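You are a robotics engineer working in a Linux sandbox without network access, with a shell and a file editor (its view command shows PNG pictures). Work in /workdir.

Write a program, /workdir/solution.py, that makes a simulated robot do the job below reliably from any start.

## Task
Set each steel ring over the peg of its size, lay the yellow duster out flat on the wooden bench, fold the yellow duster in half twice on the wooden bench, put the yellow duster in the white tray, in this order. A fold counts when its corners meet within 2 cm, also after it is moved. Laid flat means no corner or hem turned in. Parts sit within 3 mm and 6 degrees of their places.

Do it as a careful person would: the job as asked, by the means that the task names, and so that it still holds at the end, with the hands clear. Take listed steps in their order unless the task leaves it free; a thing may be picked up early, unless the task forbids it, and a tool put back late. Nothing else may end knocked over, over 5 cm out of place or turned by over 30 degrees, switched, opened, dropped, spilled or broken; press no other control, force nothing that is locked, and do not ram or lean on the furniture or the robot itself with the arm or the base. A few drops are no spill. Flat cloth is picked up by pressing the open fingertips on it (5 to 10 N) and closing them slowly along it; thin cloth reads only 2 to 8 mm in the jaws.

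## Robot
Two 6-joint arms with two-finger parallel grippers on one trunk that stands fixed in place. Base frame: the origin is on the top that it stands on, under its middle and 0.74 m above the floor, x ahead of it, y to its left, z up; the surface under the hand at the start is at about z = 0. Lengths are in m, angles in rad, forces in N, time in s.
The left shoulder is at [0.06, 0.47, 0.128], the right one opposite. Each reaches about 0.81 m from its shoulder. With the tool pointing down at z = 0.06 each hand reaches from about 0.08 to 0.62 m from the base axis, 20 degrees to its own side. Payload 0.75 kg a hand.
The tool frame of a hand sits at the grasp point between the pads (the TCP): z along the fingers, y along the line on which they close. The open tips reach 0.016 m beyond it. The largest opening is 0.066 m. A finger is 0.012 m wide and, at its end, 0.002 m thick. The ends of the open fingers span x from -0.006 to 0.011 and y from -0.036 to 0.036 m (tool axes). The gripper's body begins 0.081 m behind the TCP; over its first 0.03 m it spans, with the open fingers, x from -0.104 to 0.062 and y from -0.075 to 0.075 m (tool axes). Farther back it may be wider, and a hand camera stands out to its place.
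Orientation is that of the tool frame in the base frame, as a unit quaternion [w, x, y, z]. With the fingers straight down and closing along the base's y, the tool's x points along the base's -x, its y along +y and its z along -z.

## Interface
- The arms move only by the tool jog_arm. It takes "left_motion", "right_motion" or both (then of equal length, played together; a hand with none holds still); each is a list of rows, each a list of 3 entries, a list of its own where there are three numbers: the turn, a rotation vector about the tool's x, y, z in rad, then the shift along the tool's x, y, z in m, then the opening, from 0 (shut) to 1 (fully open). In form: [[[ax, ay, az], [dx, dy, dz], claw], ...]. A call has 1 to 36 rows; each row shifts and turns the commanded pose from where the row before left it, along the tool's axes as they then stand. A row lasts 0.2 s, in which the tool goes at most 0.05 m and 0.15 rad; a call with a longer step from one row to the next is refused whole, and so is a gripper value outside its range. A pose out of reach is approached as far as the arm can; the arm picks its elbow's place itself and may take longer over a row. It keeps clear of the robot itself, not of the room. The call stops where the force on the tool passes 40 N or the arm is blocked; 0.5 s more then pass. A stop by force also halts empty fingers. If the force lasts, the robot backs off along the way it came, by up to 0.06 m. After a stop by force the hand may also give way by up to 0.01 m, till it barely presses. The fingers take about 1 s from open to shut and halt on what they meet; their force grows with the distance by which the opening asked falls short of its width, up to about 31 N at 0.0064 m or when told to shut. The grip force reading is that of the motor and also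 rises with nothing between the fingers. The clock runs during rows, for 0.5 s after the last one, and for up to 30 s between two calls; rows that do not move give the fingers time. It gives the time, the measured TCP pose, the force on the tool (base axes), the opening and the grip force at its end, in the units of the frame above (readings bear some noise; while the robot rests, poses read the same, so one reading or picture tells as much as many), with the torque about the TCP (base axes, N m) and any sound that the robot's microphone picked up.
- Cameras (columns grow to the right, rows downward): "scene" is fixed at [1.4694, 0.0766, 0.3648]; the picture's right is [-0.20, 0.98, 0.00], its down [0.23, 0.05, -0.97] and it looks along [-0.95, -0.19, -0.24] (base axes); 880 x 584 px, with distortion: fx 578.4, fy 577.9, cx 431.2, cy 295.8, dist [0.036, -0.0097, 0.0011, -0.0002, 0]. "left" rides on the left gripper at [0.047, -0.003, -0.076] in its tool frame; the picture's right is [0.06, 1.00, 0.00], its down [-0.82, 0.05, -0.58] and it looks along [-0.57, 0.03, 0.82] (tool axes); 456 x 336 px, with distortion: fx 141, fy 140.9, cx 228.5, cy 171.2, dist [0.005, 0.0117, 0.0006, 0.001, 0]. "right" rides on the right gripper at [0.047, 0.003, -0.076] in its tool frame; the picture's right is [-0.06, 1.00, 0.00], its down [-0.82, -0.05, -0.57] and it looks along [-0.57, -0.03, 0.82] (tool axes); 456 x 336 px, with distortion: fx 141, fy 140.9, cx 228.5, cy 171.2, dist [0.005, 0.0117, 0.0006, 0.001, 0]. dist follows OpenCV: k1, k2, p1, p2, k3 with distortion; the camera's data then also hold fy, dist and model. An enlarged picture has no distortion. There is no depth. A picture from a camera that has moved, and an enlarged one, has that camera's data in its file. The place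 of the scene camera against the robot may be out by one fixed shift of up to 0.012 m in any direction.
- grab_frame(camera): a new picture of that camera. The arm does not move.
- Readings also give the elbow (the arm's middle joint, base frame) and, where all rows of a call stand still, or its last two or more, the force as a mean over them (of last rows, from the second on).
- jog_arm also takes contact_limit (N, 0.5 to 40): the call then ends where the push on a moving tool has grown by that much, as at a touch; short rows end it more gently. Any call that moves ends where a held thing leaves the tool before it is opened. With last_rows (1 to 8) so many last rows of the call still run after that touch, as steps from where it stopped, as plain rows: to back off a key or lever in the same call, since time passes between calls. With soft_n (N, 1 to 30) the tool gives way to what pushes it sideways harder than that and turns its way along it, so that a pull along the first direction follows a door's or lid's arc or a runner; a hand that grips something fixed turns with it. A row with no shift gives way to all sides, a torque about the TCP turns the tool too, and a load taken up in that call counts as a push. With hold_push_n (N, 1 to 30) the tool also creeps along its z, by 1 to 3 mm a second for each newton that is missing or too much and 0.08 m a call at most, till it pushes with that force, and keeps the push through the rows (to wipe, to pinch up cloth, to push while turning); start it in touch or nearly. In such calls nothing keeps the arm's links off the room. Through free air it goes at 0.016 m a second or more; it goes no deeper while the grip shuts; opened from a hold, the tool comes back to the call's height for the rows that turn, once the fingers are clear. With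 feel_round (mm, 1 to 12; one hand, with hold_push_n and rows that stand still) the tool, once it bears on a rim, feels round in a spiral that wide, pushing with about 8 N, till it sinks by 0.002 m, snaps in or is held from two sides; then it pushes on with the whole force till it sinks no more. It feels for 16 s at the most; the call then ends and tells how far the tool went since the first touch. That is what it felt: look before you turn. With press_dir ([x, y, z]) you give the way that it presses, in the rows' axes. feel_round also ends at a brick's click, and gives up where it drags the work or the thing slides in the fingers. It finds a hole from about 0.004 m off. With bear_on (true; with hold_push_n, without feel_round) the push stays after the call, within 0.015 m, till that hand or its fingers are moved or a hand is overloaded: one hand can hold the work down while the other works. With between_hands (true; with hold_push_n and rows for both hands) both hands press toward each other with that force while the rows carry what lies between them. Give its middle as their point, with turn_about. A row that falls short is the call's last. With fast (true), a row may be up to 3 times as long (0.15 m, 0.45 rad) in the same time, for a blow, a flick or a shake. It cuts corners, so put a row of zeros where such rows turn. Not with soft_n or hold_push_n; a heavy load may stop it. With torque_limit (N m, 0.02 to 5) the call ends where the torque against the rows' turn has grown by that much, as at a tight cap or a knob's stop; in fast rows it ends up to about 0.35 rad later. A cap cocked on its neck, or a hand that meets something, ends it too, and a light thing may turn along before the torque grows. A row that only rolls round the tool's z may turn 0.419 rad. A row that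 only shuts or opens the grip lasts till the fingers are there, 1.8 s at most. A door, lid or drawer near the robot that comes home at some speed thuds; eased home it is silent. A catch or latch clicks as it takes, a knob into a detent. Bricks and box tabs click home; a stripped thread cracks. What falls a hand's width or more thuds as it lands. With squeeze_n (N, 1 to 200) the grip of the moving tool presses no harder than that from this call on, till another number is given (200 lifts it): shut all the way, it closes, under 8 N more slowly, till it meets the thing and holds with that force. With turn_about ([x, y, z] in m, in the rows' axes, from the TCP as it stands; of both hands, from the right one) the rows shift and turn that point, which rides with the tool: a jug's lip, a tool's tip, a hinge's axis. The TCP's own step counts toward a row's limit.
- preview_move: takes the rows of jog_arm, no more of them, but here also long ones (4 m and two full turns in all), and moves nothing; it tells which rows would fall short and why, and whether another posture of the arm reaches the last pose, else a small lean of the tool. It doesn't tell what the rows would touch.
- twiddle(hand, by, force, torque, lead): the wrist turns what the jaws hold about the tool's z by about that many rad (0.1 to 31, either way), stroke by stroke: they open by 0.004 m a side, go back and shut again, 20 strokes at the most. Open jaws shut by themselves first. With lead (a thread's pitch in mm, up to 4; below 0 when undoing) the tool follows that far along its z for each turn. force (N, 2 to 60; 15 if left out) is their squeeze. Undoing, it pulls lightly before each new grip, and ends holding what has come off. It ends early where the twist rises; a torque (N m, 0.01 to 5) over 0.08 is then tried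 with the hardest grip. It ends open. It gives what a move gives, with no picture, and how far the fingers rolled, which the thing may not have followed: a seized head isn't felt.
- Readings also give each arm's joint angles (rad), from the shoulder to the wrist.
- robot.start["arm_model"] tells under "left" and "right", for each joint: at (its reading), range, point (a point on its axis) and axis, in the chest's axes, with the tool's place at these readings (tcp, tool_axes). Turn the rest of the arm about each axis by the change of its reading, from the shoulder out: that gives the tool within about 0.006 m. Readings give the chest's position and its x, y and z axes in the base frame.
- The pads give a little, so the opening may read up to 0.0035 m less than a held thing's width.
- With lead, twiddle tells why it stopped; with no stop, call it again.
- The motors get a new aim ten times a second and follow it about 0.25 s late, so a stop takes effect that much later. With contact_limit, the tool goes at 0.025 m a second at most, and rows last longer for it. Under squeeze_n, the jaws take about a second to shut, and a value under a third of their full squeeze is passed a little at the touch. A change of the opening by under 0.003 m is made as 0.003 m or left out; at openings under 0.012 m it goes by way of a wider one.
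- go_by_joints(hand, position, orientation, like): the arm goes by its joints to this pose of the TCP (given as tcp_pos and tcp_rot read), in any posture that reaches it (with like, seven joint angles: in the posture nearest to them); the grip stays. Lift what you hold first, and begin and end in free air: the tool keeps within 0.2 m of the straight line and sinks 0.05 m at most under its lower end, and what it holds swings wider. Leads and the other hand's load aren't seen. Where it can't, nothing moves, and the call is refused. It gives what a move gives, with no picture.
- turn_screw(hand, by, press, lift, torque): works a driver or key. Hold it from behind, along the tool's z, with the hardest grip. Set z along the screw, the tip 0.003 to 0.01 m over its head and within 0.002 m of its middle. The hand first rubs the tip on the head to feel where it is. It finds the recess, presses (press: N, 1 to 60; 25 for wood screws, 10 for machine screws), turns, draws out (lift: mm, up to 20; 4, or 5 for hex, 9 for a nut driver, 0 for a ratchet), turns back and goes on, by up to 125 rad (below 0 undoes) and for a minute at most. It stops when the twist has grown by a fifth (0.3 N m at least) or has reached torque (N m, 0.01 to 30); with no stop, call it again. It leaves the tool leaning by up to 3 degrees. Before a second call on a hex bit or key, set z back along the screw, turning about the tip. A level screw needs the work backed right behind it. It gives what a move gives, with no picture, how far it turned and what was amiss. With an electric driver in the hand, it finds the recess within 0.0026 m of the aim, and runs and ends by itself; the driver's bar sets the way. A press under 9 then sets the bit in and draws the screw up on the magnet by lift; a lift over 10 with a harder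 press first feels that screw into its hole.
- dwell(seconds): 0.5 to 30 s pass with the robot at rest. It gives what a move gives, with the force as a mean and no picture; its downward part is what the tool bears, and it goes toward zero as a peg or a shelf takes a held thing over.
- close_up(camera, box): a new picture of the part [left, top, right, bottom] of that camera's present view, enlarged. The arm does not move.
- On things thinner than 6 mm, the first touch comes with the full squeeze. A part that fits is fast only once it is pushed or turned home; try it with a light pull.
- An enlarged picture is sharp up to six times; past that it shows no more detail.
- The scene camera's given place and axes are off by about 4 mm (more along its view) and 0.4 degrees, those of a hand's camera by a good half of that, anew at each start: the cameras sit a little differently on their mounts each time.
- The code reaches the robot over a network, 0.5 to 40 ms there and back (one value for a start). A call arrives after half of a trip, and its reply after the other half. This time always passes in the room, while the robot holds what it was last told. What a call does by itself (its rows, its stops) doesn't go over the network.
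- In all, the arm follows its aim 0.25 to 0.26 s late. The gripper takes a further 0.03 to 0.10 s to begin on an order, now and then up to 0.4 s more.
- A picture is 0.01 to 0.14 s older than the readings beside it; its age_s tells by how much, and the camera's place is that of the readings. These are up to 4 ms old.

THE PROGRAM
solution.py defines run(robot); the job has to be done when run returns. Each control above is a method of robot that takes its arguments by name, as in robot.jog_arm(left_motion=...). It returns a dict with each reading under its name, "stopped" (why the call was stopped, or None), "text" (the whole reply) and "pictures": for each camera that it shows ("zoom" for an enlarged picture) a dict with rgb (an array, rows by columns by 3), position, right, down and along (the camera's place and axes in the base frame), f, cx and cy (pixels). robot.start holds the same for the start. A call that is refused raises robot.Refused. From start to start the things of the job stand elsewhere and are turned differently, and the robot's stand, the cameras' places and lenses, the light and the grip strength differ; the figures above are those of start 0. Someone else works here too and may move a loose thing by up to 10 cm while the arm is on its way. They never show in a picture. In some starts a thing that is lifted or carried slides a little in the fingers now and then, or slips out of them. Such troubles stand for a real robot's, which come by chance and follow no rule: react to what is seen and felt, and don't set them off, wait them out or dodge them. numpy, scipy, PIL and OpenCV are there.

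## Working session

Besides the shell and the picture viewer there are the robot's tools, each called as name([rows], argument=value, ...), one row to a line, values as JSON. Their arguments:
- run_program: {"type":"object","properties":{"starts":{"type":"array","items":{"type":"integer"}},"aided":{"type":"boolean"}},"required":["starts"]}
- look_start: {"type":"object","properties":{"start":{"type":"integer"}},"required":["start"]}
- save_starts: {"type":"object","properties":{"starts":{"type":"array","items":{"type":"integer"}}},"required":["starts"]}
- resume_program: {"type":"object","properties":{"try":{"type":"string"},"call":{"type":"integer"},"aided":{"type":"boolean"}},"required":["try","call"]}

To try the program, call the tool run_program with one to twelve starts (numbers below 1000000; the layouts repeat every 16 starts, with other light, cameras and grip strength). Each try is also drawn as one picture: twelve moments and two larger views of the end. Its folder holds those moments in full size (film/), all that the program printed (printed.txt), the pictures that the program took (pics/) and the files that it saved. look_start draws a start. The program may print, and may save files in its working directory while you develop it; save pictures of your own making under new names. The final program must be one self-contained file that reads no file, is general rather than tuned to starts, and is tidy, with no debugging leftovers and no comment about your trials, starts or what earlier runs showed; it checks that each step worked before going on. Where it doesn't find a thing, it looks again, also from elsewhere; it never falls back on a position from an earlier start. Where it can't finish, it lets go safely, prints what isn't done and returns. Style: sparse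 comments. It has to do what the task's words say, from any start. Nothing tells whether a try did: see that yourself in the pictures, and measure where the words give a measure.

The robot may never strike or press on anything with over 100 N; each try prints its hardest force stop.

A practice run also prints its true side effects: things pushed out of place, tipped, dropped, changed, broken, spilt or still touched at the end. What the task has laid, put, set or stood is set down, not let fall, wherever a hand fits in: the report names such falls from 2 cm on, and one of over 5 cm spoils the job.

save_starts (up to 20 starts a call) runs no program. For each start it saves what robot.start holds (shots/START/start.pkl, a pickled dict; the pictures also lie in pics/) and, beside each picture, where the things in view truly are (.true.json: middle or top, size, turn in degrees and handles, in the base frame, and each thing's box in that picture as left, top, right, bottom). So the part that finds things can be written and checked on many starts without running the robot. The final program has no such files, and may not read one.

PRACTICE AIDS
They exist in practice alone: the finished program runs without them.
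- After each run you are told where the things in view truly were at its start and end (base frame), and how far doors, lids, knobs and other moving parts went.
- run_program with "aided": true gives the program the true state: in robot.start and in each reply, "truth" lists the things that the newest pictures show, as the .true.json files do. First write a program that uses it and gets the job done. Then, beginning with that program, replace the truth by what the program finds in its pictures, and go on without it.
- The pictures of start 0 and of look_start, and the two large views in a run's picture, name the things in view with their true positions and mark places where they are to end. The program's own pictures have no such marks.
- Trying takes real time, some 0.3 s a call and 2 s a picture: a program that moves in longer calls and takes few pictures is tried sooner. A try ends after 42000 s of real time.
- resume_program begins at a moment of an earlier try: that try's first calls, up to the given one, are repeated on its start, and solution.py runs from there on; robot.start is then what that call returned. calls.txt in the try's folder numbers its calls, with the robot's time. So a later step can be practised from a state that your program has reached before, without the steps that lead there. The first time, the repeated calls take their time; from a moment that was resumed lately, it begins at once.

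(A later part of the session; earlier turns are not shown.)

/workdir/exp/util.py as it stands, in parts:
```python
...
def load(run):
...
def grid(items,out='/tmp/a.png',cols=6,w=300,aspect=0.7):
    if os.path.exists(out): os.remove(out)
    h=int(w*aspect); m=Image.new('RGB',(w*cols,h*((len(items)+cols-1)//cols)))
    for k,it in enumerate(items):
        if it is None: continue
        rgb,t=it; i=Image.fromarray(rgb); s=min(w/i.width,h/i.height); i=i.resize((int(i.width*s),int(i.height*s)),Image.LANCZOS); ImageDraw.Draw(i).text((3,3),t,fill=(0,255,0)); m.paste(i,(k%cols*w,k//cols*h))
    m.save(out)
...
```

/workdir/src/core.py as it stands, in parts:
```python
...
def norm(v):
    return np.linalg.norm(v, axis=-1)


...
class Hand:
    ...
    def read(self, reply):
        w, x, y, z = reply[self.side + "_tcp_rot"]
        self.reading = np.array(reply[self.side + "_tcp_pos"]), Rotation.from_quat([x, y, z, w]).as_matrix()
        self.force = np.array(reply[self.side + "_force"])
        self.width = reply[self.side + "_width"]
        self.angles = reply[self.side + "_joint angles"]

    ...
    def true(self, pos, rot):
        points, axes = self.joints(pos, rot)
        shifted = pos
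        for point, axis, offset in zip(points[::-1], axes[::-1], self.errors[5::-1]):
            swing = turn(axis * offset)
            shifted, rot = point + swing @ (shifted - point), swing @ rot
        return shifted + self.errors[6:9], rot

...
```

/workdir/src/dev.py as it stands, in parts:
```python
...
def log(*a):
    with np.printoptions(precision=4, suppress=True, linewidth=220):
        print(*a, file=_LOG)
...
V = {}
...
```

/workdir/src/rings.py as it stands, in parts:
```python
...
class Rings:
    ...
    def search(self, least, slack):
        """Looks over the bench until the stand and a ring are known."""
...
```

View /tmp/a.png

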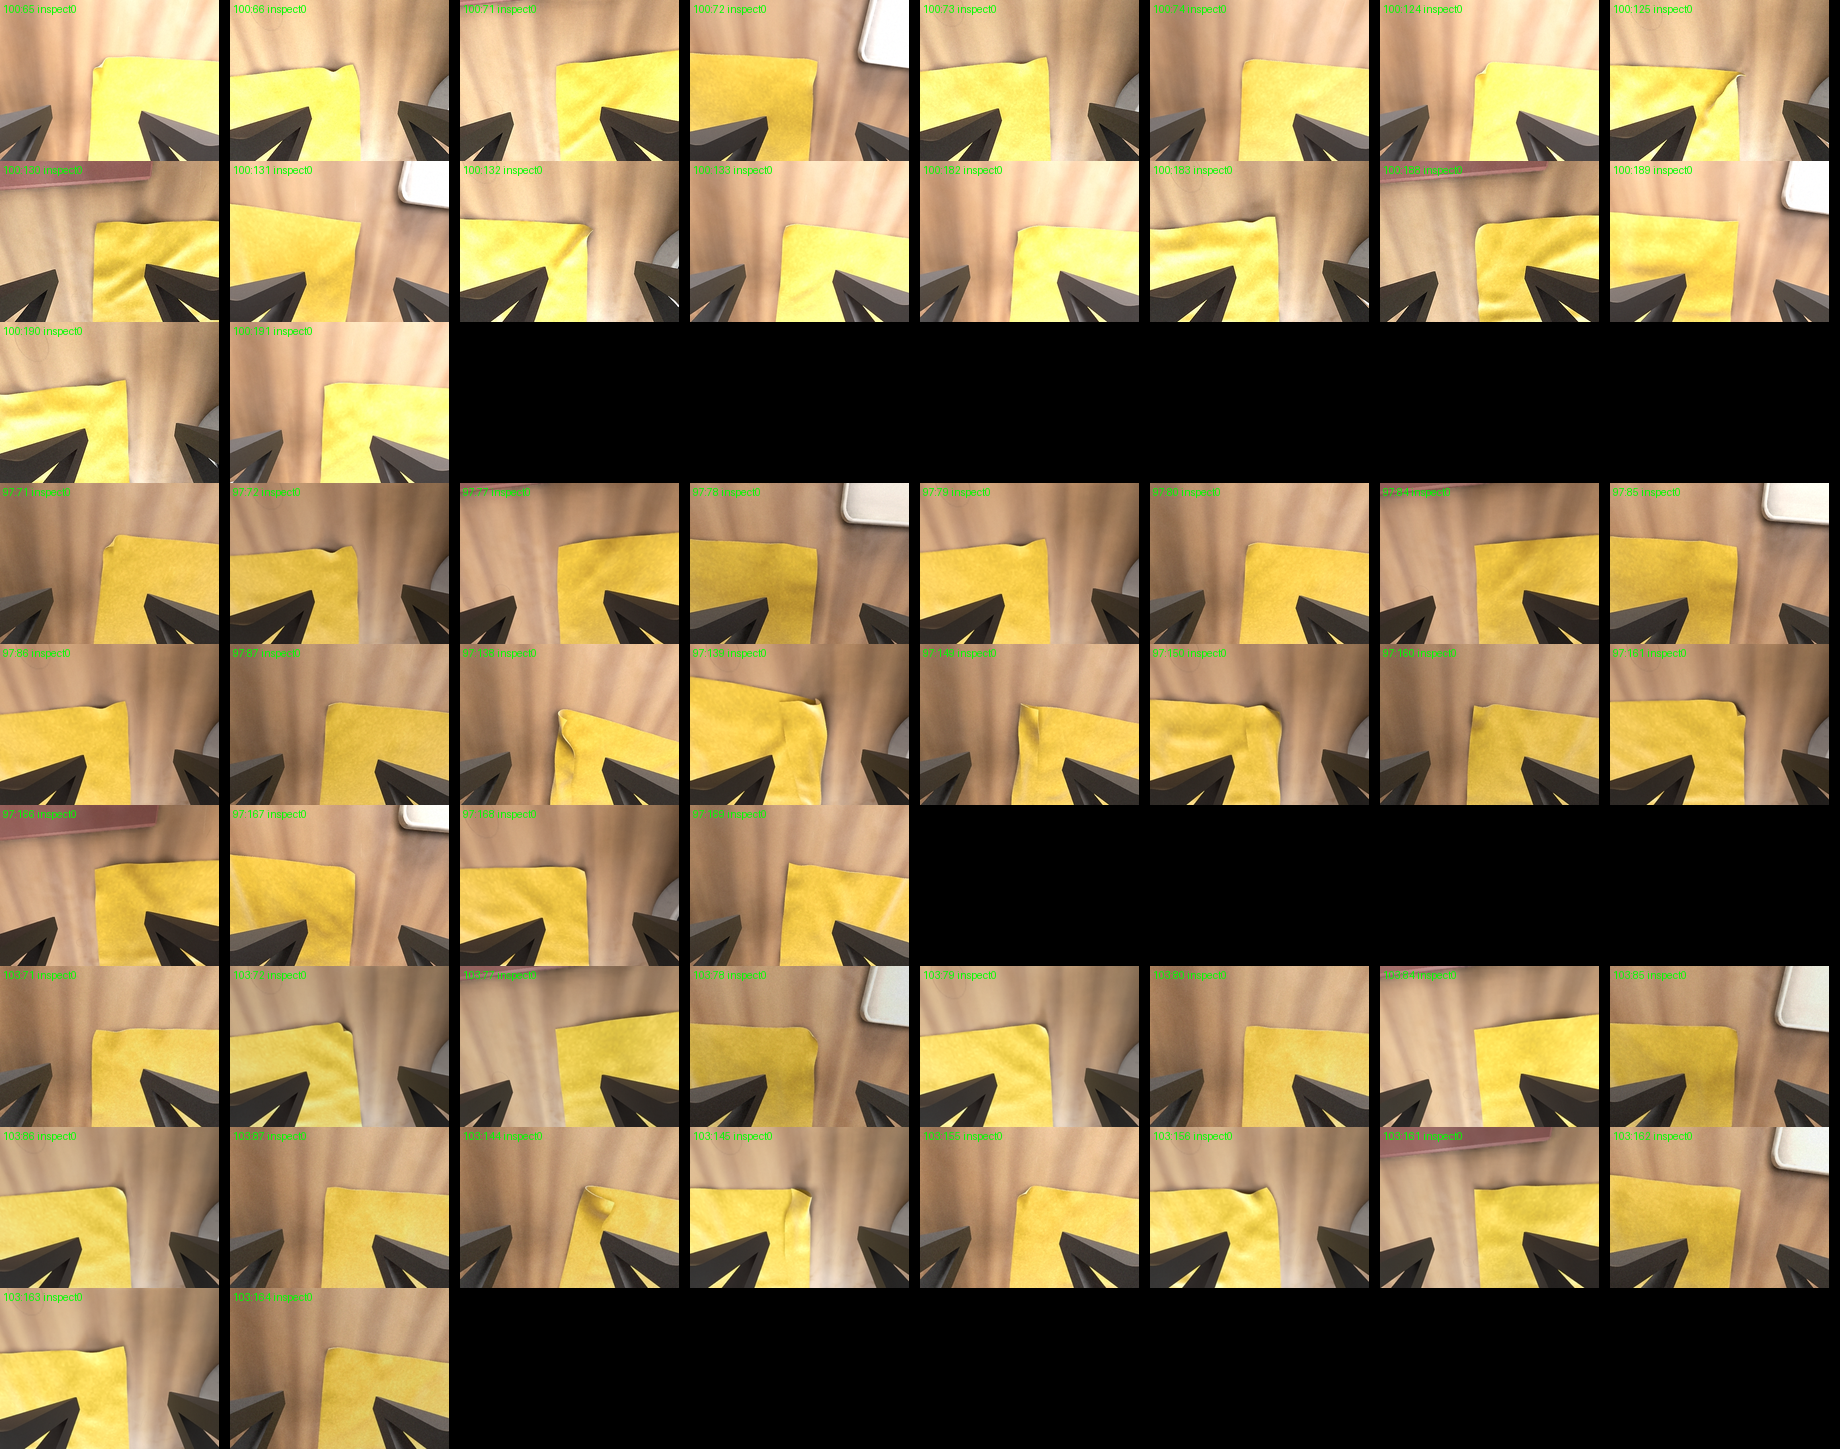

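```bash
cd /workdir; cat > exp/tamp2.py <<'E'
import sys,numpy as np
sys.path.insert(0,'exp'); from util import *
items=[]
def own(e):
    T=[t for t in e['truth'] or [] if 'yellow duster' in t['name']]
    return np.array(T[0]['own_corners']) if T else None
for d in sys.argv[1:]:
    L=load(d.split('/')[-1]); out=[]
    for i,e in enumerate(L):
        if e['tag']!='tamp' or own(e) is None: continue
        o=own(e); p=np.array(e['read'][e['cam']+'_tcp_pos']); k=np.linalg.norm(o-p,axis=1).argmin()
        b=next((own(x) for x in L[i-1::-1] if own(x) is not None),None); a=next((own(x) for x in L[i+1:] if own(x) is not None),None)
        if a is None or a[k,2]<0.006 or o[k,2]>0.003: continue
        u=o[k]-o[(k+2)%4]; u[2]=0; u/=np.linalg.norm(u); v=np.array([-u[1],u[0],0])
        f=lambda q:((q[k]-o[(k+2)%4])@u*1000).round().astype(int).item()
        g=lambda q:((q[k]-o[k])@v*1000).round().astype(int).item()
        print(d.split('start')[-1],e['n'],'own',k,'diag',f(b),f(o),f(a),'lat',g(b),g(a),'z',[int(round(q[k,2]*1000)) for q in (b,o,a)])
        items.append((pic(e)['rgb'][60:300,110:350],f"{d.split('start')[-1]}:{e['n']} o{k}"))
grid(items[:24],cols=8,w=230,aspect=1)
E
python3 exp/tamp2.py runs/026_start*
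```

```text
100 68 own 3 diag 383 403 401 lat -2 -1 z [9, 0, 7]
100 127 own 3 diag 383 402 399 lat 1 0 z [9, 0, 8]
102 83 own 0 diag 409 414 418 lat 9 5 z [14, 0, 9]
102 84 own 1 diag 320 333 332 lat 0 0 z [12, 0, 9]
102 143 own 3 diag 363 386 383 lat -13 -4 z [22, 0, 19]
102 158 own 3 diag 375 377 377 lat 1 1 z [16, 0, 13]
103 81 own 1 diag 397 413 411 lat 1 2 z [9, 0, 6]
103 158 own 3 diag 403 418 415 lat 0 -1 z [11, 0, 9]
104 87 own 1 diag 390 409 405 lat 1 0 z [11, 0, 10]
106 132 own 1 diag 394 402 402 lat -2 1 z [11, 0, 9]
106 209 own 3 diag 377 388 385 lat 8 6 z [15, 0, 17]
106 217 own 3 diag 385 390 386 lat 2 4 z [17, 0, 17]
106 218 own 1 diag 386 396 393 lat -3 0 z [11, 0, 11]
106 233 own 2 diag 399 412 415 lat 3 2 z [16, 0, 9]
97 74 own 3 diag 385 402 399 lat -1 0 z [7, 0, 9]
97 162 own 3 diag 384 399 398 lat -3 -1 z [11, 0, 10]
98 71 own 1 diag 347 400 396 lat -4 -1 z [30, 1, 17]
98 86 own 3 diag 380 388 385 lat 2 1 z [10, 0, 8]
98 87 own 0 diag 405 418 418 lat 0 0 z [11, 0, 6]
98 117 own 1 diag 397 415 403 lat -1 -2 z [15, 0, 17]
98 132 own 3 diag 397 412 409 lat 2 1 z [11, 0, 9]
98 195 own 3 diag 384 386 389 lat -1 2 z [6, 0, 6]
98 196 own 2 diag 403 410 411 lat 2 1 z [15, 0, 7]
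98 203 own 1 diag 389 404 395 lat -3 0 z [13, 0, 16]
99 84 own 2 diag 407 403 409 lat -4 -2 z [12, 0, 9]
99 92 own 1 diag 394 392 394 lat -1 -4 z [9, 0, 7]
```

View /tmp/a.png

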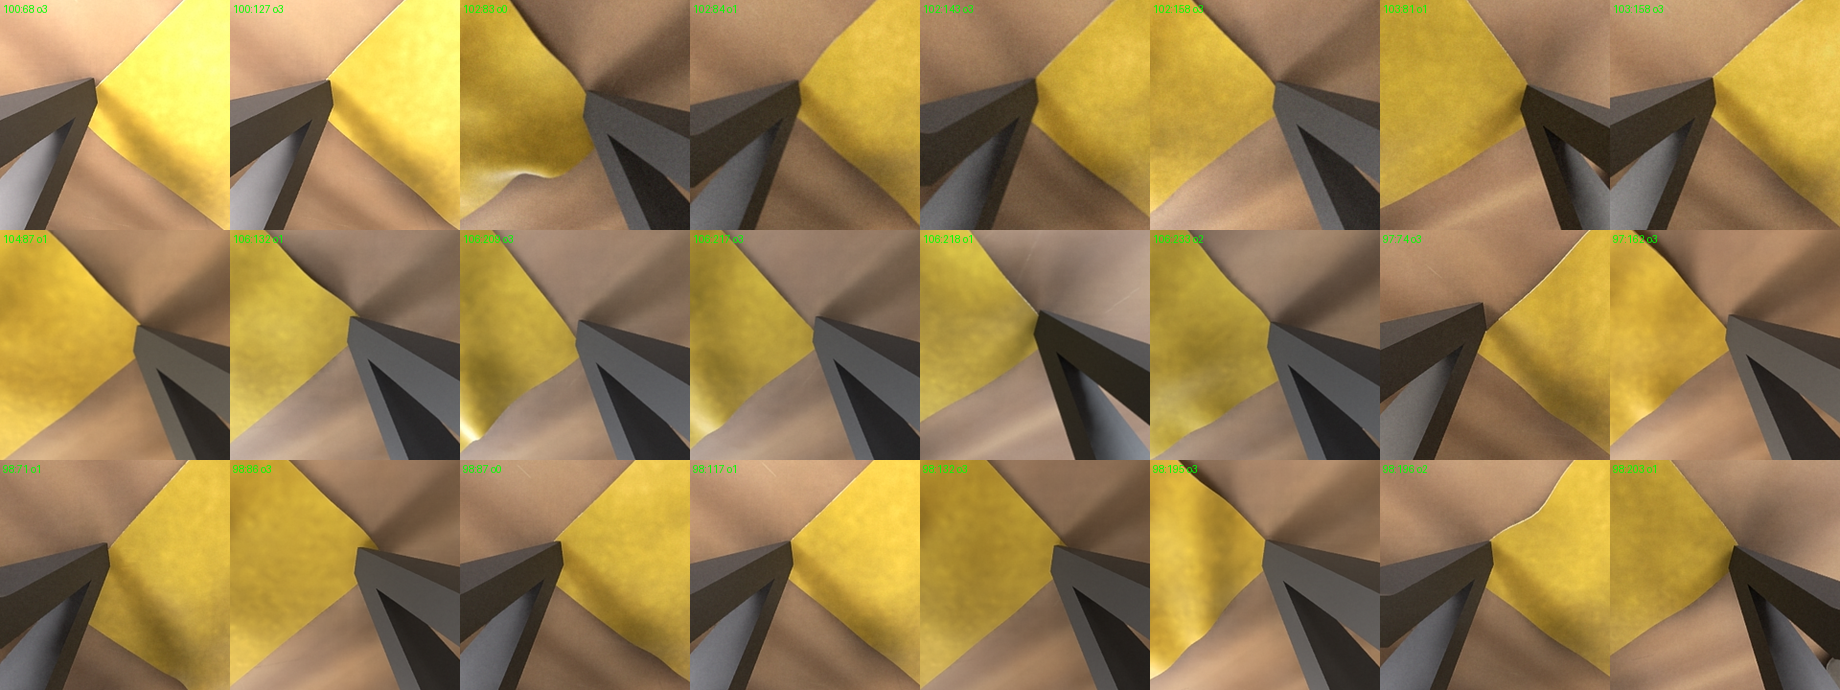

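```bash
cd /workdir; cat > exp/stow.py <<'E'
import re,sys,numpy as np
np.set_printoptions(linewidth=200)
sp=lambda c:int(np.linalg.norm((c[:,None]-c)[...,:2],axis=2).max())
for d in sys.argv[1:]:
    L=open(d+'/log.txt').read().split('\n'); V={}; on=False; out=[]
    for i,l in enumerate(L):
        if l.startswith('V '): V=eval(l[2:])
        if l.startswith('SHEET'):
            was=on; on='folds 2' in l
            if on and not was: out=[d.split('start')[-1],str(V['stow']),V['down2'],V['down3']]
        if on and l.startswith('DUSTER'):
            c=np.array(eval(re.search(r'own (\[\[.*?\]\])',l)[1])); out.append(f'{l.split()[1]}:{sp(c)}')
        if on and l.startswith('PINCH stow'): out.append('w'+l.split()[-2])
        if on and 'corners from tips' in l: out.append('up:%d'%sp(np.array(eval(l[l.index('['):]))))
        if on and l.startswith('DONE'): print(*out); on=False
E
python3 exp/stow.py runs/026_start*; python3 exp/ridge2.py runs/026_start* | grep -A3 fold1 | cut -c1-100 | grep -v '^--' | grep -v down | sed 's/ \+\[\[.*//' | paste - - - | cut -c1-200;  python3 exp/util.py 6 300 '(hang|down) fold1#|state1' runs/026_start100 runs/026_start105 runs/026_start98 runs/026_start97 runs/026_start101
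```

```text
100 (0.034, 0.01, 0.005) topple long sheet:16 w2.6 up:23 hang:23 down:25 sheet:24
101 (0.04, 0.02, 0.004) topple plain sheet:30 w2.2 up:32 hang:32 down:33 sheet:33
103 (0.034, 0.01, 0.005) topple long sheet:27 w1.6 up:29 w2.8 up:50 hang:52 down:58 sheet:57
104 (0.04, 0.02, 0.004) plain plain sheet:26 w2.7 up:34 hang:35 down:34 sheet:33
105 (0.04, 0.02, 0.004) topple topple sheet:28 w9.0 up:28 hang:30 down:34 sheet:32
109 (0.04, 0.02, 0.004) plain long sheet:53 w1.7 up:63 hang:63 down:70 sheet:69
96 (0.034, 0.01, 0.005) plain long sheet:30 w1.5 up:28 w2.2 up:42 hang:41 down:50 sheet:48
97 (0.034, 0.01, 0.005) plain plain sheet:85 w1.8 up:85 hang:85 down:80 sheet:79
98 (0.04, 0.02, 0.004) topple plain sheet:29 w2.5 up:38 hang:37 down:37 sheet:37
99 (0.04, 0.02, 0.004) plain topple sheet:38 w2.4 up:30 hang:29 down:36 sheet:37
00 fold1 long open 0.043 z0 [1 1 2 7] along [-135 -154  156  142] across [-133  123 -131  126] gap 2	     hang [17 15  1] [25 12 -3]	     shee [ 1 14 -1] [5 5 4]
00 fold1 long open 0.046 z0 [1 4 3 8] along [-139 -147  156  140] across [-129  126 -133  127] gap 2	     hang [6 7 3] [10 14 -2]	     shee [ 1  3 -3] [4 9 3]
01 fold1 topple open 0.046 z0 [9 1 5 2] along [-161 -146  130  148] across [-107  131 -133  127] gap	     hang [  6 -15  18] [  5 -14   3]	     shee [ 0 -7  6] [  5 -15   2]
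03 fold1 long open 0.046 z0 [ 1 10  6  1] along [-146 -144  147  148] across [-136  121 -133  124] g	     hang [23 -4 -5] [ 7 -1  1]	     shee [ 21 -11   2] [ 4 -1  6]
03 fold1 topple open 0.043 z0 [4 4 1 9] along [-149 -153  147  143] across [-137  120 -137  122] gap	     hang [ 8  2 -3] [14  2 -4]	     shee [6 1 5] [ 5 -4  0]
04 fold1 long open 0.043 z0 [ 1 10  1  1] along [-157 -146  137  149] across [-130  127 -131  129] g	     hang [12 -9 -4] [  9 -11   4]	     shee [ 4 -2  0] [ 1 -8  0]
04 fold1 long open 0.043 z0 [4 1 9 2] along [-152 -153  136  144] across [-131  128 -124  129] gap 2	     hang [ 8  3 -1] [14 -6  7]	     shee [4 2 1] [-3 -6  9]
05 fold1 long open 0.043 z0 [6 2 1 1] along [-139 -150  148  148] across [-124  133 -129  131] gap 2	     hang [ 3 11  4] [ 4 -1  1]	     shee [ 1 12  4] [ 2 -2  0]
06 fold1 topple open 0.046 z0 [2 9 7 1] along [-155 -148  137  146] across [-133  123 -131  126] gap	     hang [18 -8 -4] [15 -8  1]	     shee [ 18 -17   5] [  6 -10   5]
09 fold1 topple open 0.043 z0 [1 1 1 1] along [-146 -142  147  155] across [-131  133 -126  133] gap	     hang [18 -3  0] [13 -9  6]	     shee [ 4 -2  1] [ 1 -9  0]
96 fold1 topple open 0.046 z0 [1 4 5 1] along [-153 -142  142  154] across [-130  130 -129  129] gap	     hang [ 14 -10  -4] [ 30 -11  -3]	     shee [ 5 -8  1] [ 5 -9  8]
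97 fold1 long open 0.046 z0 [1 1 1 9] along [-142 -158  150  137] across [-136  123 -130  124] gap 2	     hang [17 14 -2] [12 10  1]	     shee [ 5 10  2] [1 5 0]
97 fold1 topple open 0.043 z0 [ 1 10  1  5] along [-149 -142  138  150] across [-131  124 -131  125]	     hang [ 9 -6  1] [  1 -12   4]	     shee [ 14 -17   2] [  2 -13  -1]
98 fold1 topple open 0.043 z0 [1 9 1 1] along [-155 -146  143  150] across [-136  124 -131  124] gap	     hang [ 5 -7 -2] [  4 -13  11]	     shee [ 4 -4  0] [ -4 -12   1]
99 fold1 long open 0.046 z0 [7 9 1 1] along [-147 -152  143  136] across [-113  138 -124  134] gap 2	     hang [31  0 20] [ 1 -5  6]	     shee [-26  -8   7] [  5 -11  -5]
99 fold1 topple open 0.043 z0 [1 1 5 2] along [-146 -152  141  142] across [-126  132 -126  132] gap	     hang [0 1 5] [24 -5  1]	     shee [ 2  3 -1] [ 6 -2  4]
```

View /tmp/a.png

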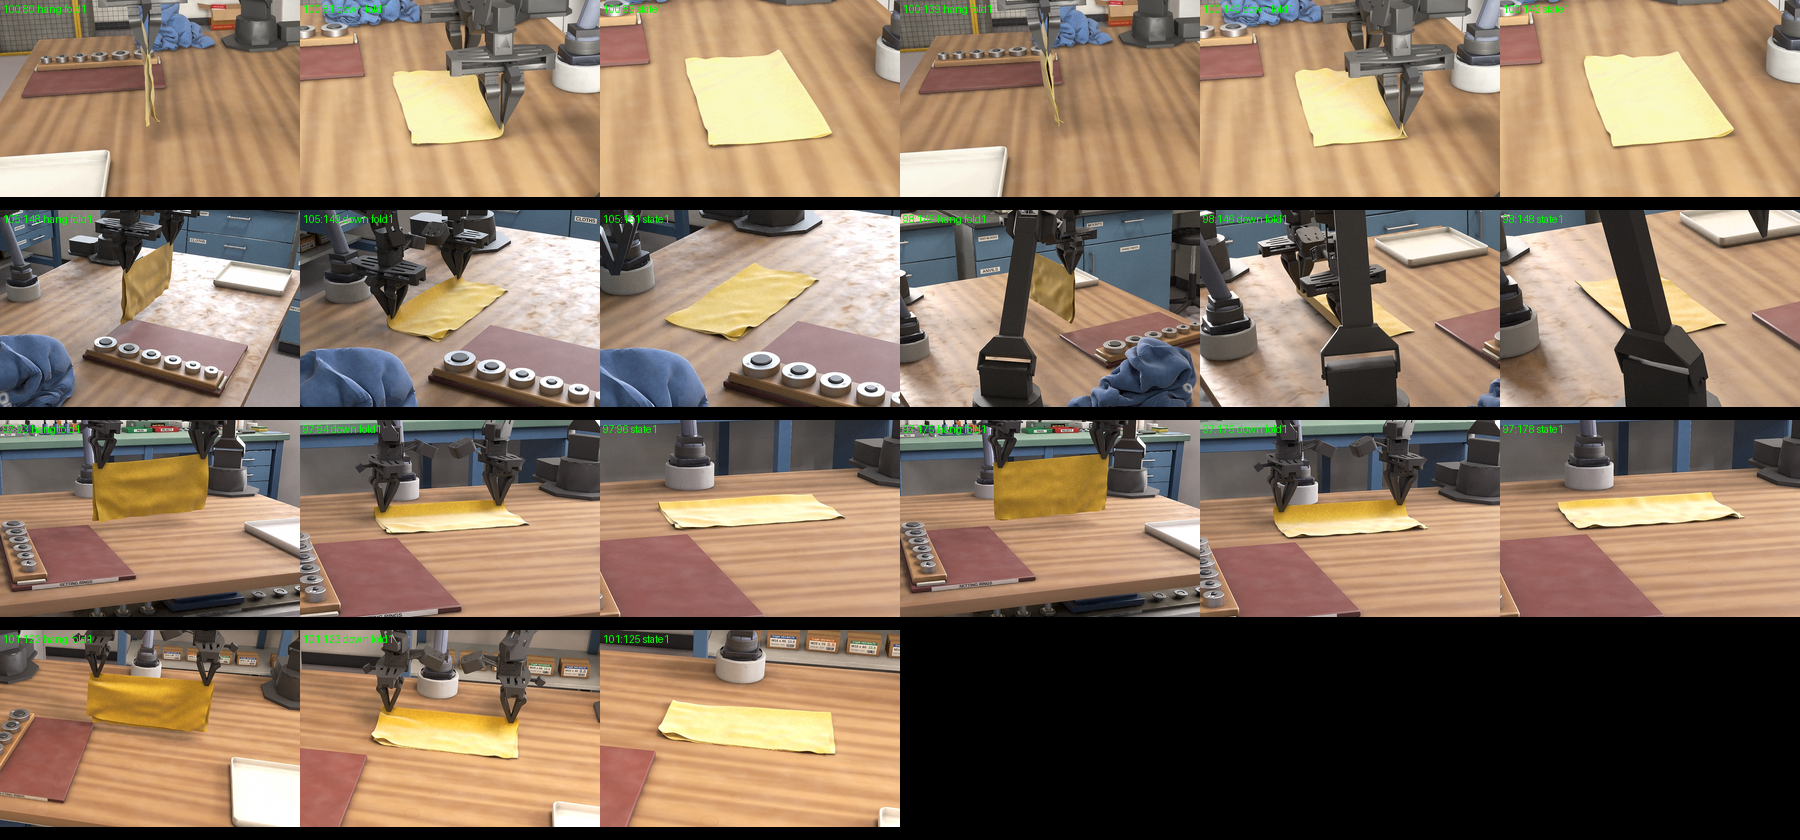

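```bash
cd /workdir; cat > exp/shear.py <<'E'
import re,sys,numpy as np
np.set_printoptions(linewidth=200)
for d in sys.argv[1:]:
    L=open(d+'/log.txt').read().split('\n'); V={}
    for i,l in enumerate(L):
        if l.startswith('DUSTER'): last=np.array(eval(re.search(r'own (\[\[.*?\]\])',l)[1])); ll=l
        if l.startswith('MEASURE 0'): me=l
        if l.startswith('RIDGE fold1'):
            m=re.match(r'RIDGE (\w+) (\w+) along (\[.*?\]) across (\[.*?\]) gap (\d+) M (.*)',l); al,ac=np.array(eval(m[3])),np.array(eval(m[4]))
            if m[2]=='before': b=(al,ac); continue
            o=np.lexsort((np.sign(ac),np.sign(al)))
            own=eval(re.search(r'own (\[.*?\])',me)[1]); err=np.array(eval(me[me.index('err')+4:])); P=last[own,:2]+err
            dg=np.linalg.norm(P[:2]-P[2:],axis=1).round(); dg=dg if own[0]%2==0 else dg[::-1]
            print(d.split('start')[-1],'own',o,'z',last[o,2],'al',b[0][o],'d',(al-b[0])[o],'ac',b[1][o],'d',(ac-b[1])[o],ll[ll.index('sides'):],'edge-diag',dg)
E
python3 exp/shear.py runs/026_start*; python3 - <<'E'
import json,glob
for f in sorted(glob.glob('/workdir/shots/0/pics/*scene*.true.json'))[:1]:
    for t in json.load(open(f)) if isinstance(json.load(open(f)),list) else json.load(open(f)).get('things',[]):
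        if 'yellow' in t['name']: print(t)
E
```

```text
100 own [1 0 2 3] z [1 1 2 7] al [-134 -154  151  141] d [-1  0  5  1] ac [-149  140 -150  143] d [ 16 -17  19 -17] sides [289 285 293 295] diag [421 401] edge-diag [417. 408.]
100 own [1 0 2 3] z [1 4 3 8] al [-138 -139  153  138] d [-1 -8  3  2] ac [-143  145 -150  145] d [ 14 -19  17 -18] sides [289 292 294 277] diag [415 400] edge-diag [411. 407.]
101 own [0 1 3 2] z [9 1 5 2] al [-149 -145  135  148] d [-12  -1  -5   0] ac [-146  145 -151  143] d [ 39 -14  18 -16] sides [291 293 295 284] diag [415 407] edge-diag [417. 412.]
103 own [0 3 1 2] z [ 1 10  6  1] al [-146 -145  147  146] d [0 1 0 2] ac [-151  139 -149  143] d [ 15 -18  16 -19] sides [293 291 290 291] diag [413 411] edge-diag [415. 418.]
103 own [1 0 2 3] z [4 4 1 9] al [-150 -152  143  144] d [ 1 -1  4 -1] ac [-150  140 -152  140] d [ 13 -20  15 -18] sides [290 293 293 296] diag [415 414] edge-diag [414. 417.]
104 own [0 1 3 2] z [ 1 10  1  1] al [-154 -145  134  149] d [-3 -1  3  0] ac [-147  143 -148  145] d [ 17 -16  17 -16] sides [290 294 293 288] diag [421 403] edge-diag [416. 409.]
104 own [2 1 3 0] z [4 1 9 2] al [-150 -153  134  142] d [-2  0  2  2] ac [-148  145 -141  145] d [ 17 -17  17 -16] sides [295 293 284 286] diag [414 405] edge-diag [412. 415.]
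105 own [1 2 0 3] z [6 2 1 1] al [-136 -149  147  146] d [-3 -1  1  2] ac [-141  147 -144  150] d [ 17 -14  15 -19] sides [283 288 295 294] diag [416 405] edge-diag [414. 411.]
106 own [0 1 3 2] z [2 9 7 1] al [-152 -148  135  143] d [-3  0  2  3] ac [-150  139 -146  140] d [ 17 -16  15 -14] sides [289 291 286 287] diag [414 402] edge-diag [412. 409.]
106 own [3 2 0 1] z [1 9 1 1] al [-144 -152  148  132] d [-2 -2  1  7] ac [-148  140 -145  140] d [ 48 -20  21 -27] sides [286 285 289 291] diag [414 399] edge-diag [414. 403.]
109 own [2 1 3 0] z [1 1 1 1] al [-142 -144  146  152] d [-4  2  1  3] ac [-148  147 -142  152] d [ 17 -14  16 -19] sides [296 295 288 295] diag [421 409] edge-diag [418. 412.]
96 own [0 3 1 2] z [1 4 5 1] al [-150 -145  139  150] d [-3  3  3  4] ac [-148  145 -146  150] d [ 18 -15  17 -21] sides [289 296 295 292] diag [422 407] edge-diag [418. 410.]
97 own [1 0 2 3] z [1 1 1 9] al [-141 -158  145  136] d [-1  0  5  1] ac [-151  139 -148  142] d [ 15 -16  18 -18] sides [290 286 290 294] diag [417 403] edge-diag [419. 407.]
97 own [0 3 1 2] z [ 1 10  1  5] al [-144 -142  139  147] d [-5  0 -1  3] ac [-150  138 -144  142] d [ 19 -14  13 -17] sides [283 286 289 288] diag [412 398] edge-diag [415. 409.]
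98 own [2 3 1 0] z [1 9 1 1] al [-153 -145  142  149] d [-2 -1  1  1] ac [-151  142 -148  142] d [ 15 -18  17 -18] sides [290 295 293 294] diag [421 408] edge-diag [419. 412.]
99 own [1 2 0 3] z [7 9 1 1] al [-146 -156  141  132] d [-1  4  2  4] ac [-132  139 -142  148] d [ 19  -1  18 -14] sides [287 270 288 290] diag [409 394] edge-diag [406. 400.]
99 own [2 1 3 0] z [1 1 5 2] al [-147 -151  141  137] d [ 1 -1  0  5] ac [-140  149 -141  150] d [ 14 -17  15 -18] sides [288 289 288 292] diag [406 411] edge-diag [408. 414.]
{'name': 'yellow duster', 'centre': [0.49, 0.114, 0.019], 'corners': [[0.406, 0.065, 0.002], [0.495, 0.048, 0.043], [0.581, 0.144, 0.001], [0.454, 0.189, 0.001]], 'top_z': 0.054, 'own_corners': [[0.46, 0.045, 0.001], [0.412, 0.153, 0.001], [0.454, 0.189, 0.001], [0.581, 0.144, 0.001]], 'lies_open': 0.23, 'box': [524, 326, 619, 383]}
```

```bash
cd /workdir
for s in 96 102 105; do echo "== $s"; grep -n -i -E 'stopped|blocked|UNWIND|TROUBLE' runs/026_start$s/log.txt | cut -c1-330; done; python3 - <<'E'
import pickle
s=pickle.load(open('/workdir/shots/0/start.pkl','rb')); print(s['arm_model']['left']['range'])
E
```

```text
== 96
620:  [2337s t=420.1 #368] L [0.144, 0.202, 0.124, -1.571, -0.0, -0.0] e [53.0, 32.8, -8.0][125, -60, 4] F [-2.6, 4.0, -0.8] w 66.0 R [0.14, 0.009, 0.124, 1.571, 0.0, 0.0] e [47.2, -19.9, -10.2][-56, -49, -12] F [-2.5, -7.7, -1.7] w 66.0 stopped in row 9 (left hand): the force on the tool passed its limit at 54 N (the readings a
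621:  [2341s t=421.5 #369] L [0.144, 0.202, 0.124, -1.571, -0.0, -0.0] e [36.2, 28.7, -2.2][131, -53, 17] F [-1.5, 1.9, 0.5] w 66.0 R [0.14, 0.009, 0.124, 1.571, 0.0, 0.0] e [31.6, -20.2, -3.1][-49, -54, -8] F [0.6, 1.6, 0.4] w 66.0 stopped in row 5 (left hand): the force on the tool passed its limit at 52 N (the readings are fr
622:  [2346s t=422.8 #370] L [0.144, 0.202, 0.124, -1.571, -0.0, -0.0] e [32.6, 29.4, -2.3][131, -54, 16] F [-0.6, 1.3, -0.5] w 66.0 R [0.14, 0.009, 0.124, 1.571, 0.0, 0.0] e [25.9, -19.7, -3.4][-57, -58, -1] F [-0.1, 0.7, -0.9] w 66.0 stopped in row 5 (left hand): the force on the tool passed its limit at 49 N (the readings are
623:TROUBLE an arm is held up
635:  [2393s t=435.0 #380] L [0.143, 0.202, 0.124, -1.571, -0.0, -0.0] e [50.7, 31.9, -4.5][112, -57, 7] F [-1.6, 1.8, -0.9] w 66.0 R [0.139, 0.011, 0.124, 1.571, 0.0, 0.0] e [49.5, -19.7, -10.7][-49, -58, -9] F [-3.1, -9.1, -1.9] w 66.0 stopped in row 9 (left hand): the force on the tool passed its limit at 55 N (the readings a
636:  [2399s t=436.4 #381] L [0.143, 0.202, 0.124, -1.571, -0.0, -0.0] e [31.4, 28.3, 0.3][126, -48, 15] F [-2.4, 2.5, -0.2] w 66.0 R [0.139, 0.011, 0.124, 1.571, 0.0, 0.0] e [32.3, -20.1, -3.9][-42, -56, -10] F [-1.9, -4.8, -0.4] w 66.0 stopped in row 5 (left hand): the force on the tool passed its limit at 58 N (the readings a
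637:  [2404s t=437.7 #382] L [0.143, 0.202, 0.124, -1.571, -0.0, -0.0] e [31.8, 28.7, -0.1][126, -50, 17] F [-0.4, 0.6, 0.6] w 66.0 R [0.139, 0.011, 0.124, 1.571, 0.0, 0.0] e [31.5, -20.5, -4.2][-47, -55, -6] F [-0.5, -1.2, 0.6] w 66.0 stopped in row 5 (left hand): the force on the tool passed its limit at 48 N (the readings are
638:TROUBLE an arm is held up
958:  [4451s t=747.8 #602] L [0.292, 0.044, 0.018, 0.026, -0.195, -0.007] e [-2.1, 0.5, 0.4][-2, -10, 3] F [-1.5, 2.4, 0.4] w 12.0 R [0.183, 0.046, 0.021, 3.161, -0.207, -0.013] e [2.8, -2.0, -3.1][8, -2, 4] F [-0.3, -1.4, 0.7] w 11.5 stopped in row 9 (left hand): the held thing left the tool; the commanded pose is now the measu
== 102
143:  [246s t=54.1 #63] R [0.402, -0.191, 0.077, 0.668, 0.124, 0.022] e [-1.3, -5.7, -20.0][-1, -38, -23] F [2.9, -0.1, 0.0] w 0.0 stopped in row 1 (right hand): the held thing left the tool; the commanded pose is now the measured one
146:TROUBLE the 12 mm ring slipped out
337:UNWIND right [1.145, 0.237, 0.0, 2.155, 0.265, -0.014, -0.333]
354:  [800s t=197.9 #192] R [0.258, -0.028, 0.073, 1.141, 0.01, 0.008] e [-1.0, -7.0, -33.3][-4, -42, -1] F [1.2, 3.9, 0.6] w 0.0 stopped in row 1 (right hand): the held thing left the tool; the commanded pose is now the measured one
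357:TROUBLE the 30 mm ring slipped out
522:TROUBLE no second corner shows
680:  [2464s t=470.7 #401] L [0.168, 0.186, 0.03, -1.594, 0.01, 0.04] e [8.6, 21.6, 69.8][18, -25, -27] F [-0.6, 0.5, -2.6] w 42.0 stopped in row 4 (right hand): the force on the tool passed its limit at 40 N (the readings are from after the stop); the commanded pose is now the measured one
693:TROUBLE the duster slipped or an arm was held up
711:  [2745s t=506.3 #424] R [0.43, -0.302, 0.012, 0.388, -0.023, 0.035] e [22.6, -15.5, 44.1][-42, 84, -16] F [-1.2, -0.4, 2.2] w 54.4 stopped in row 3 (right hand): the force on the tool passed its limit at 44 N (the readings are from after the stop); the commanded pose is now the measured one
716:  [2803s t=510.0 #427] R [0.439, -0.33, 0.007, 0.345, -0.02, 0.009] e [16.0, -8.9, 35.9][-5, 62, -14] F [-2.4, -1.3, 2.5] w 54.2 stopped in row 4 (right hand): the force on the tool passed its limit at 52 N (the readings are from after the stop); the commanded pose is now the measured one
725:TROUBLE the duster cannot be pinched there
735:  [2987s t=527.8 #440] R [0.45, -0.325, 0.009, 0.384, -0.071, -0.012] e [17.7, 6.8, 49.5][17, 102, -5] F [-2.5, -0.2, 0.6] w 55.0 stopped in row 4 (right hand): the force on the tool passed its limit at 49 N (the readings are from after the stop); the commanded pose is now the measured one
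739:  [3049s t=531.5 #443] R [0.444, -0.319, 0.004, 0.359, -0.079, 0.006] e [26.8, -3.7, 53.6][-17, 141, -11] F [-0.2, -1.1, 5.5] w 54.8 stopped in row 3 (right hand): the force on the tool passed its limit at 56 N (the readings are from after the stop); the commanded pose is now the measured one
741:  [3089s t=533.1 #444] R [0.471, -0.322, 0.02, 0.342, 0.062, -0.005] e [5.7, 3.3, 38.6][8, 45, 3] F [-1.6, 0.4, 0.5] w 54.8 stopped in row 5 (right hand): the force on the tool passed its limit at 51 N (the readings are from after the stop); the commanded pose is now the measured one
777:TROUBLE the duster slipped or an arm was held up
1014:  [5201s t=799.0 #636] L [0.412, 0.238, 0.111, -0.7, -0.0, -0.0] e [-259.1, -29.0, 3.6][-785, -77, 3] F [3.6, 3.1, -0.3] w 66.0 R [0.14, 0.178, 0.106, 0.988, 0.392, 0.199] e [26.1, -208.0, 8.9][522, -443, -183] F [-0.8, 0.2, 2.6] w 66.0 stopped in row 4 (right hand): the force on the tool passed its limit at 43 N (the readi
1091:  [5646s t=869.0 #691] L [0.152, 0.166, 0.124, -1.571, -0.0, -0.0] e [17.1, 24.5, -8.4][60, -71, 2] F [-1.7, 4.0, -1.3] w 66.0 R [0.161, -0.031, 0.124, 1.571, 0.0, 0.0] e [14.6, -18.3, -5.3][-9, -58, 3] F [-1.4, -6.2, 0.2] w 66.0 stopped in row 3 (left hand): the force on the tool passed its limit at 66 N (the readings are 
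1093:TROUBLE an arm is held up
1106:  [5694s t=884.0 #703] L [0.153, 0.168, 0.124, -1.571, -0.0, -0.0] e [19.7, 22.7, -6.3][69, -60, 5] F [-1.6, 1.6, 0.4] w 66.0 R [0.161, -0.03, 0.124, 1.571, 0.0, 0.0] e [12.5, -17.7, -4.6][-15, -51, 2] F [-1.8, -6.1, -1.0] w 66.0 stopped in row 3 (left hand): the force on the tool passed its limit at 64 N (the readings are 
1107:  [5697s t=885.4 #704] L [0.153, 0.168, 0.124, -1.571, -0.0, -0.0] e [20.4, 22.6, -6.6][69, -58, 6] F [0.5, 0.2, 0.4] w 66.0 R [0.161, -0.03, 0.124, 1.571, 0.0, 0.0] e [13.1, -16.6, -4.4][-15, -47, 0] F [2.2, 3.0, 1.8] w 66.0 stopped in row 4 (right hand): the force on the tool passed its limit at 40 N (the readings are fro
1108:TROUBLE an arm is held up
== 105
666:  [2717s t=472.9 #398] L [0.15, 0.271, 0.124, -1.571, -0.0, 0.0] e [35.7, 15.3, -1.5][74, -34, 26] F [-2.8, 4.3, -2.3] w 65.9 R [0.168, 0.07, 0.124, 1.571, -0.0, -0.0] e [22.6, -13.0, -18.3][16, -54, -14] F [2.5, 11.6, 1.5] w 65.5 stopped in row 10 (right hand): the force on the tool passed its limit at 40 N (the readings ar
668:  [2723s t=475.2 #400] L [0.15, 0.271, 0.124, -1.571, -0.0, 0.0] e [16.7, 11.7, 3.8][58, -17, 21] F [-0.8, 2.6, 0.4] w 65.9 R [0.168, 0.07, 0.124, 1.571, -0.0, -0.0] e [4.9, -15.1, -10.9][31, -79, 2] F [2.2, 5.4, 2.4] w 65.5 stopped (right hand): the force on the tool passed its limit at 42 N (the readings are from after the
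703:  [2852s t=507.8 #427] L [0.147, 0.273, 0.124, -1.571, -0.0, 0.0] e [13.5, 10.9, -2.2][51, -24, 7] F [-2.8, 1.4, -0.6] w 65.9 R [0.165, 0.068, 0.124, 1.571, -0.0, -0.0] e [6.0, -11.7, -14.9][21, -67, 4] F [-1.2, -3.3, -1.0] w 65.9 stopped in row 10 (right hand): the force on the tool passed its limit at 40 N (the readings ar
933:  [4125s t=716.7 #586] L [0.304, 0.308, 0.02, -1.574, -0.001, 0.005] e [0.0, -2.7, -0.9][3, 6, 3] F [2.1, -1.3, 2.8] w 3.9 R [0.298, 0.058, 0.025, 1.587, 0.025, -0.015] e [1.4, -2.7, -8.2][-5, -12, 8] F [0.4, 1.0, 2.3] w 4.3 stopped in row 9 (left hand): the held thing left the tool; the commanded pose is now the measured on
[[-3.05433, 3.05433], [-1.81514, 1.22173], [0.0, 0.0], [0.03491, 3.10669], [-3.05433, 3.05433], [-1.8326, 2.19911], [-3.05433, 3.05433]]
```

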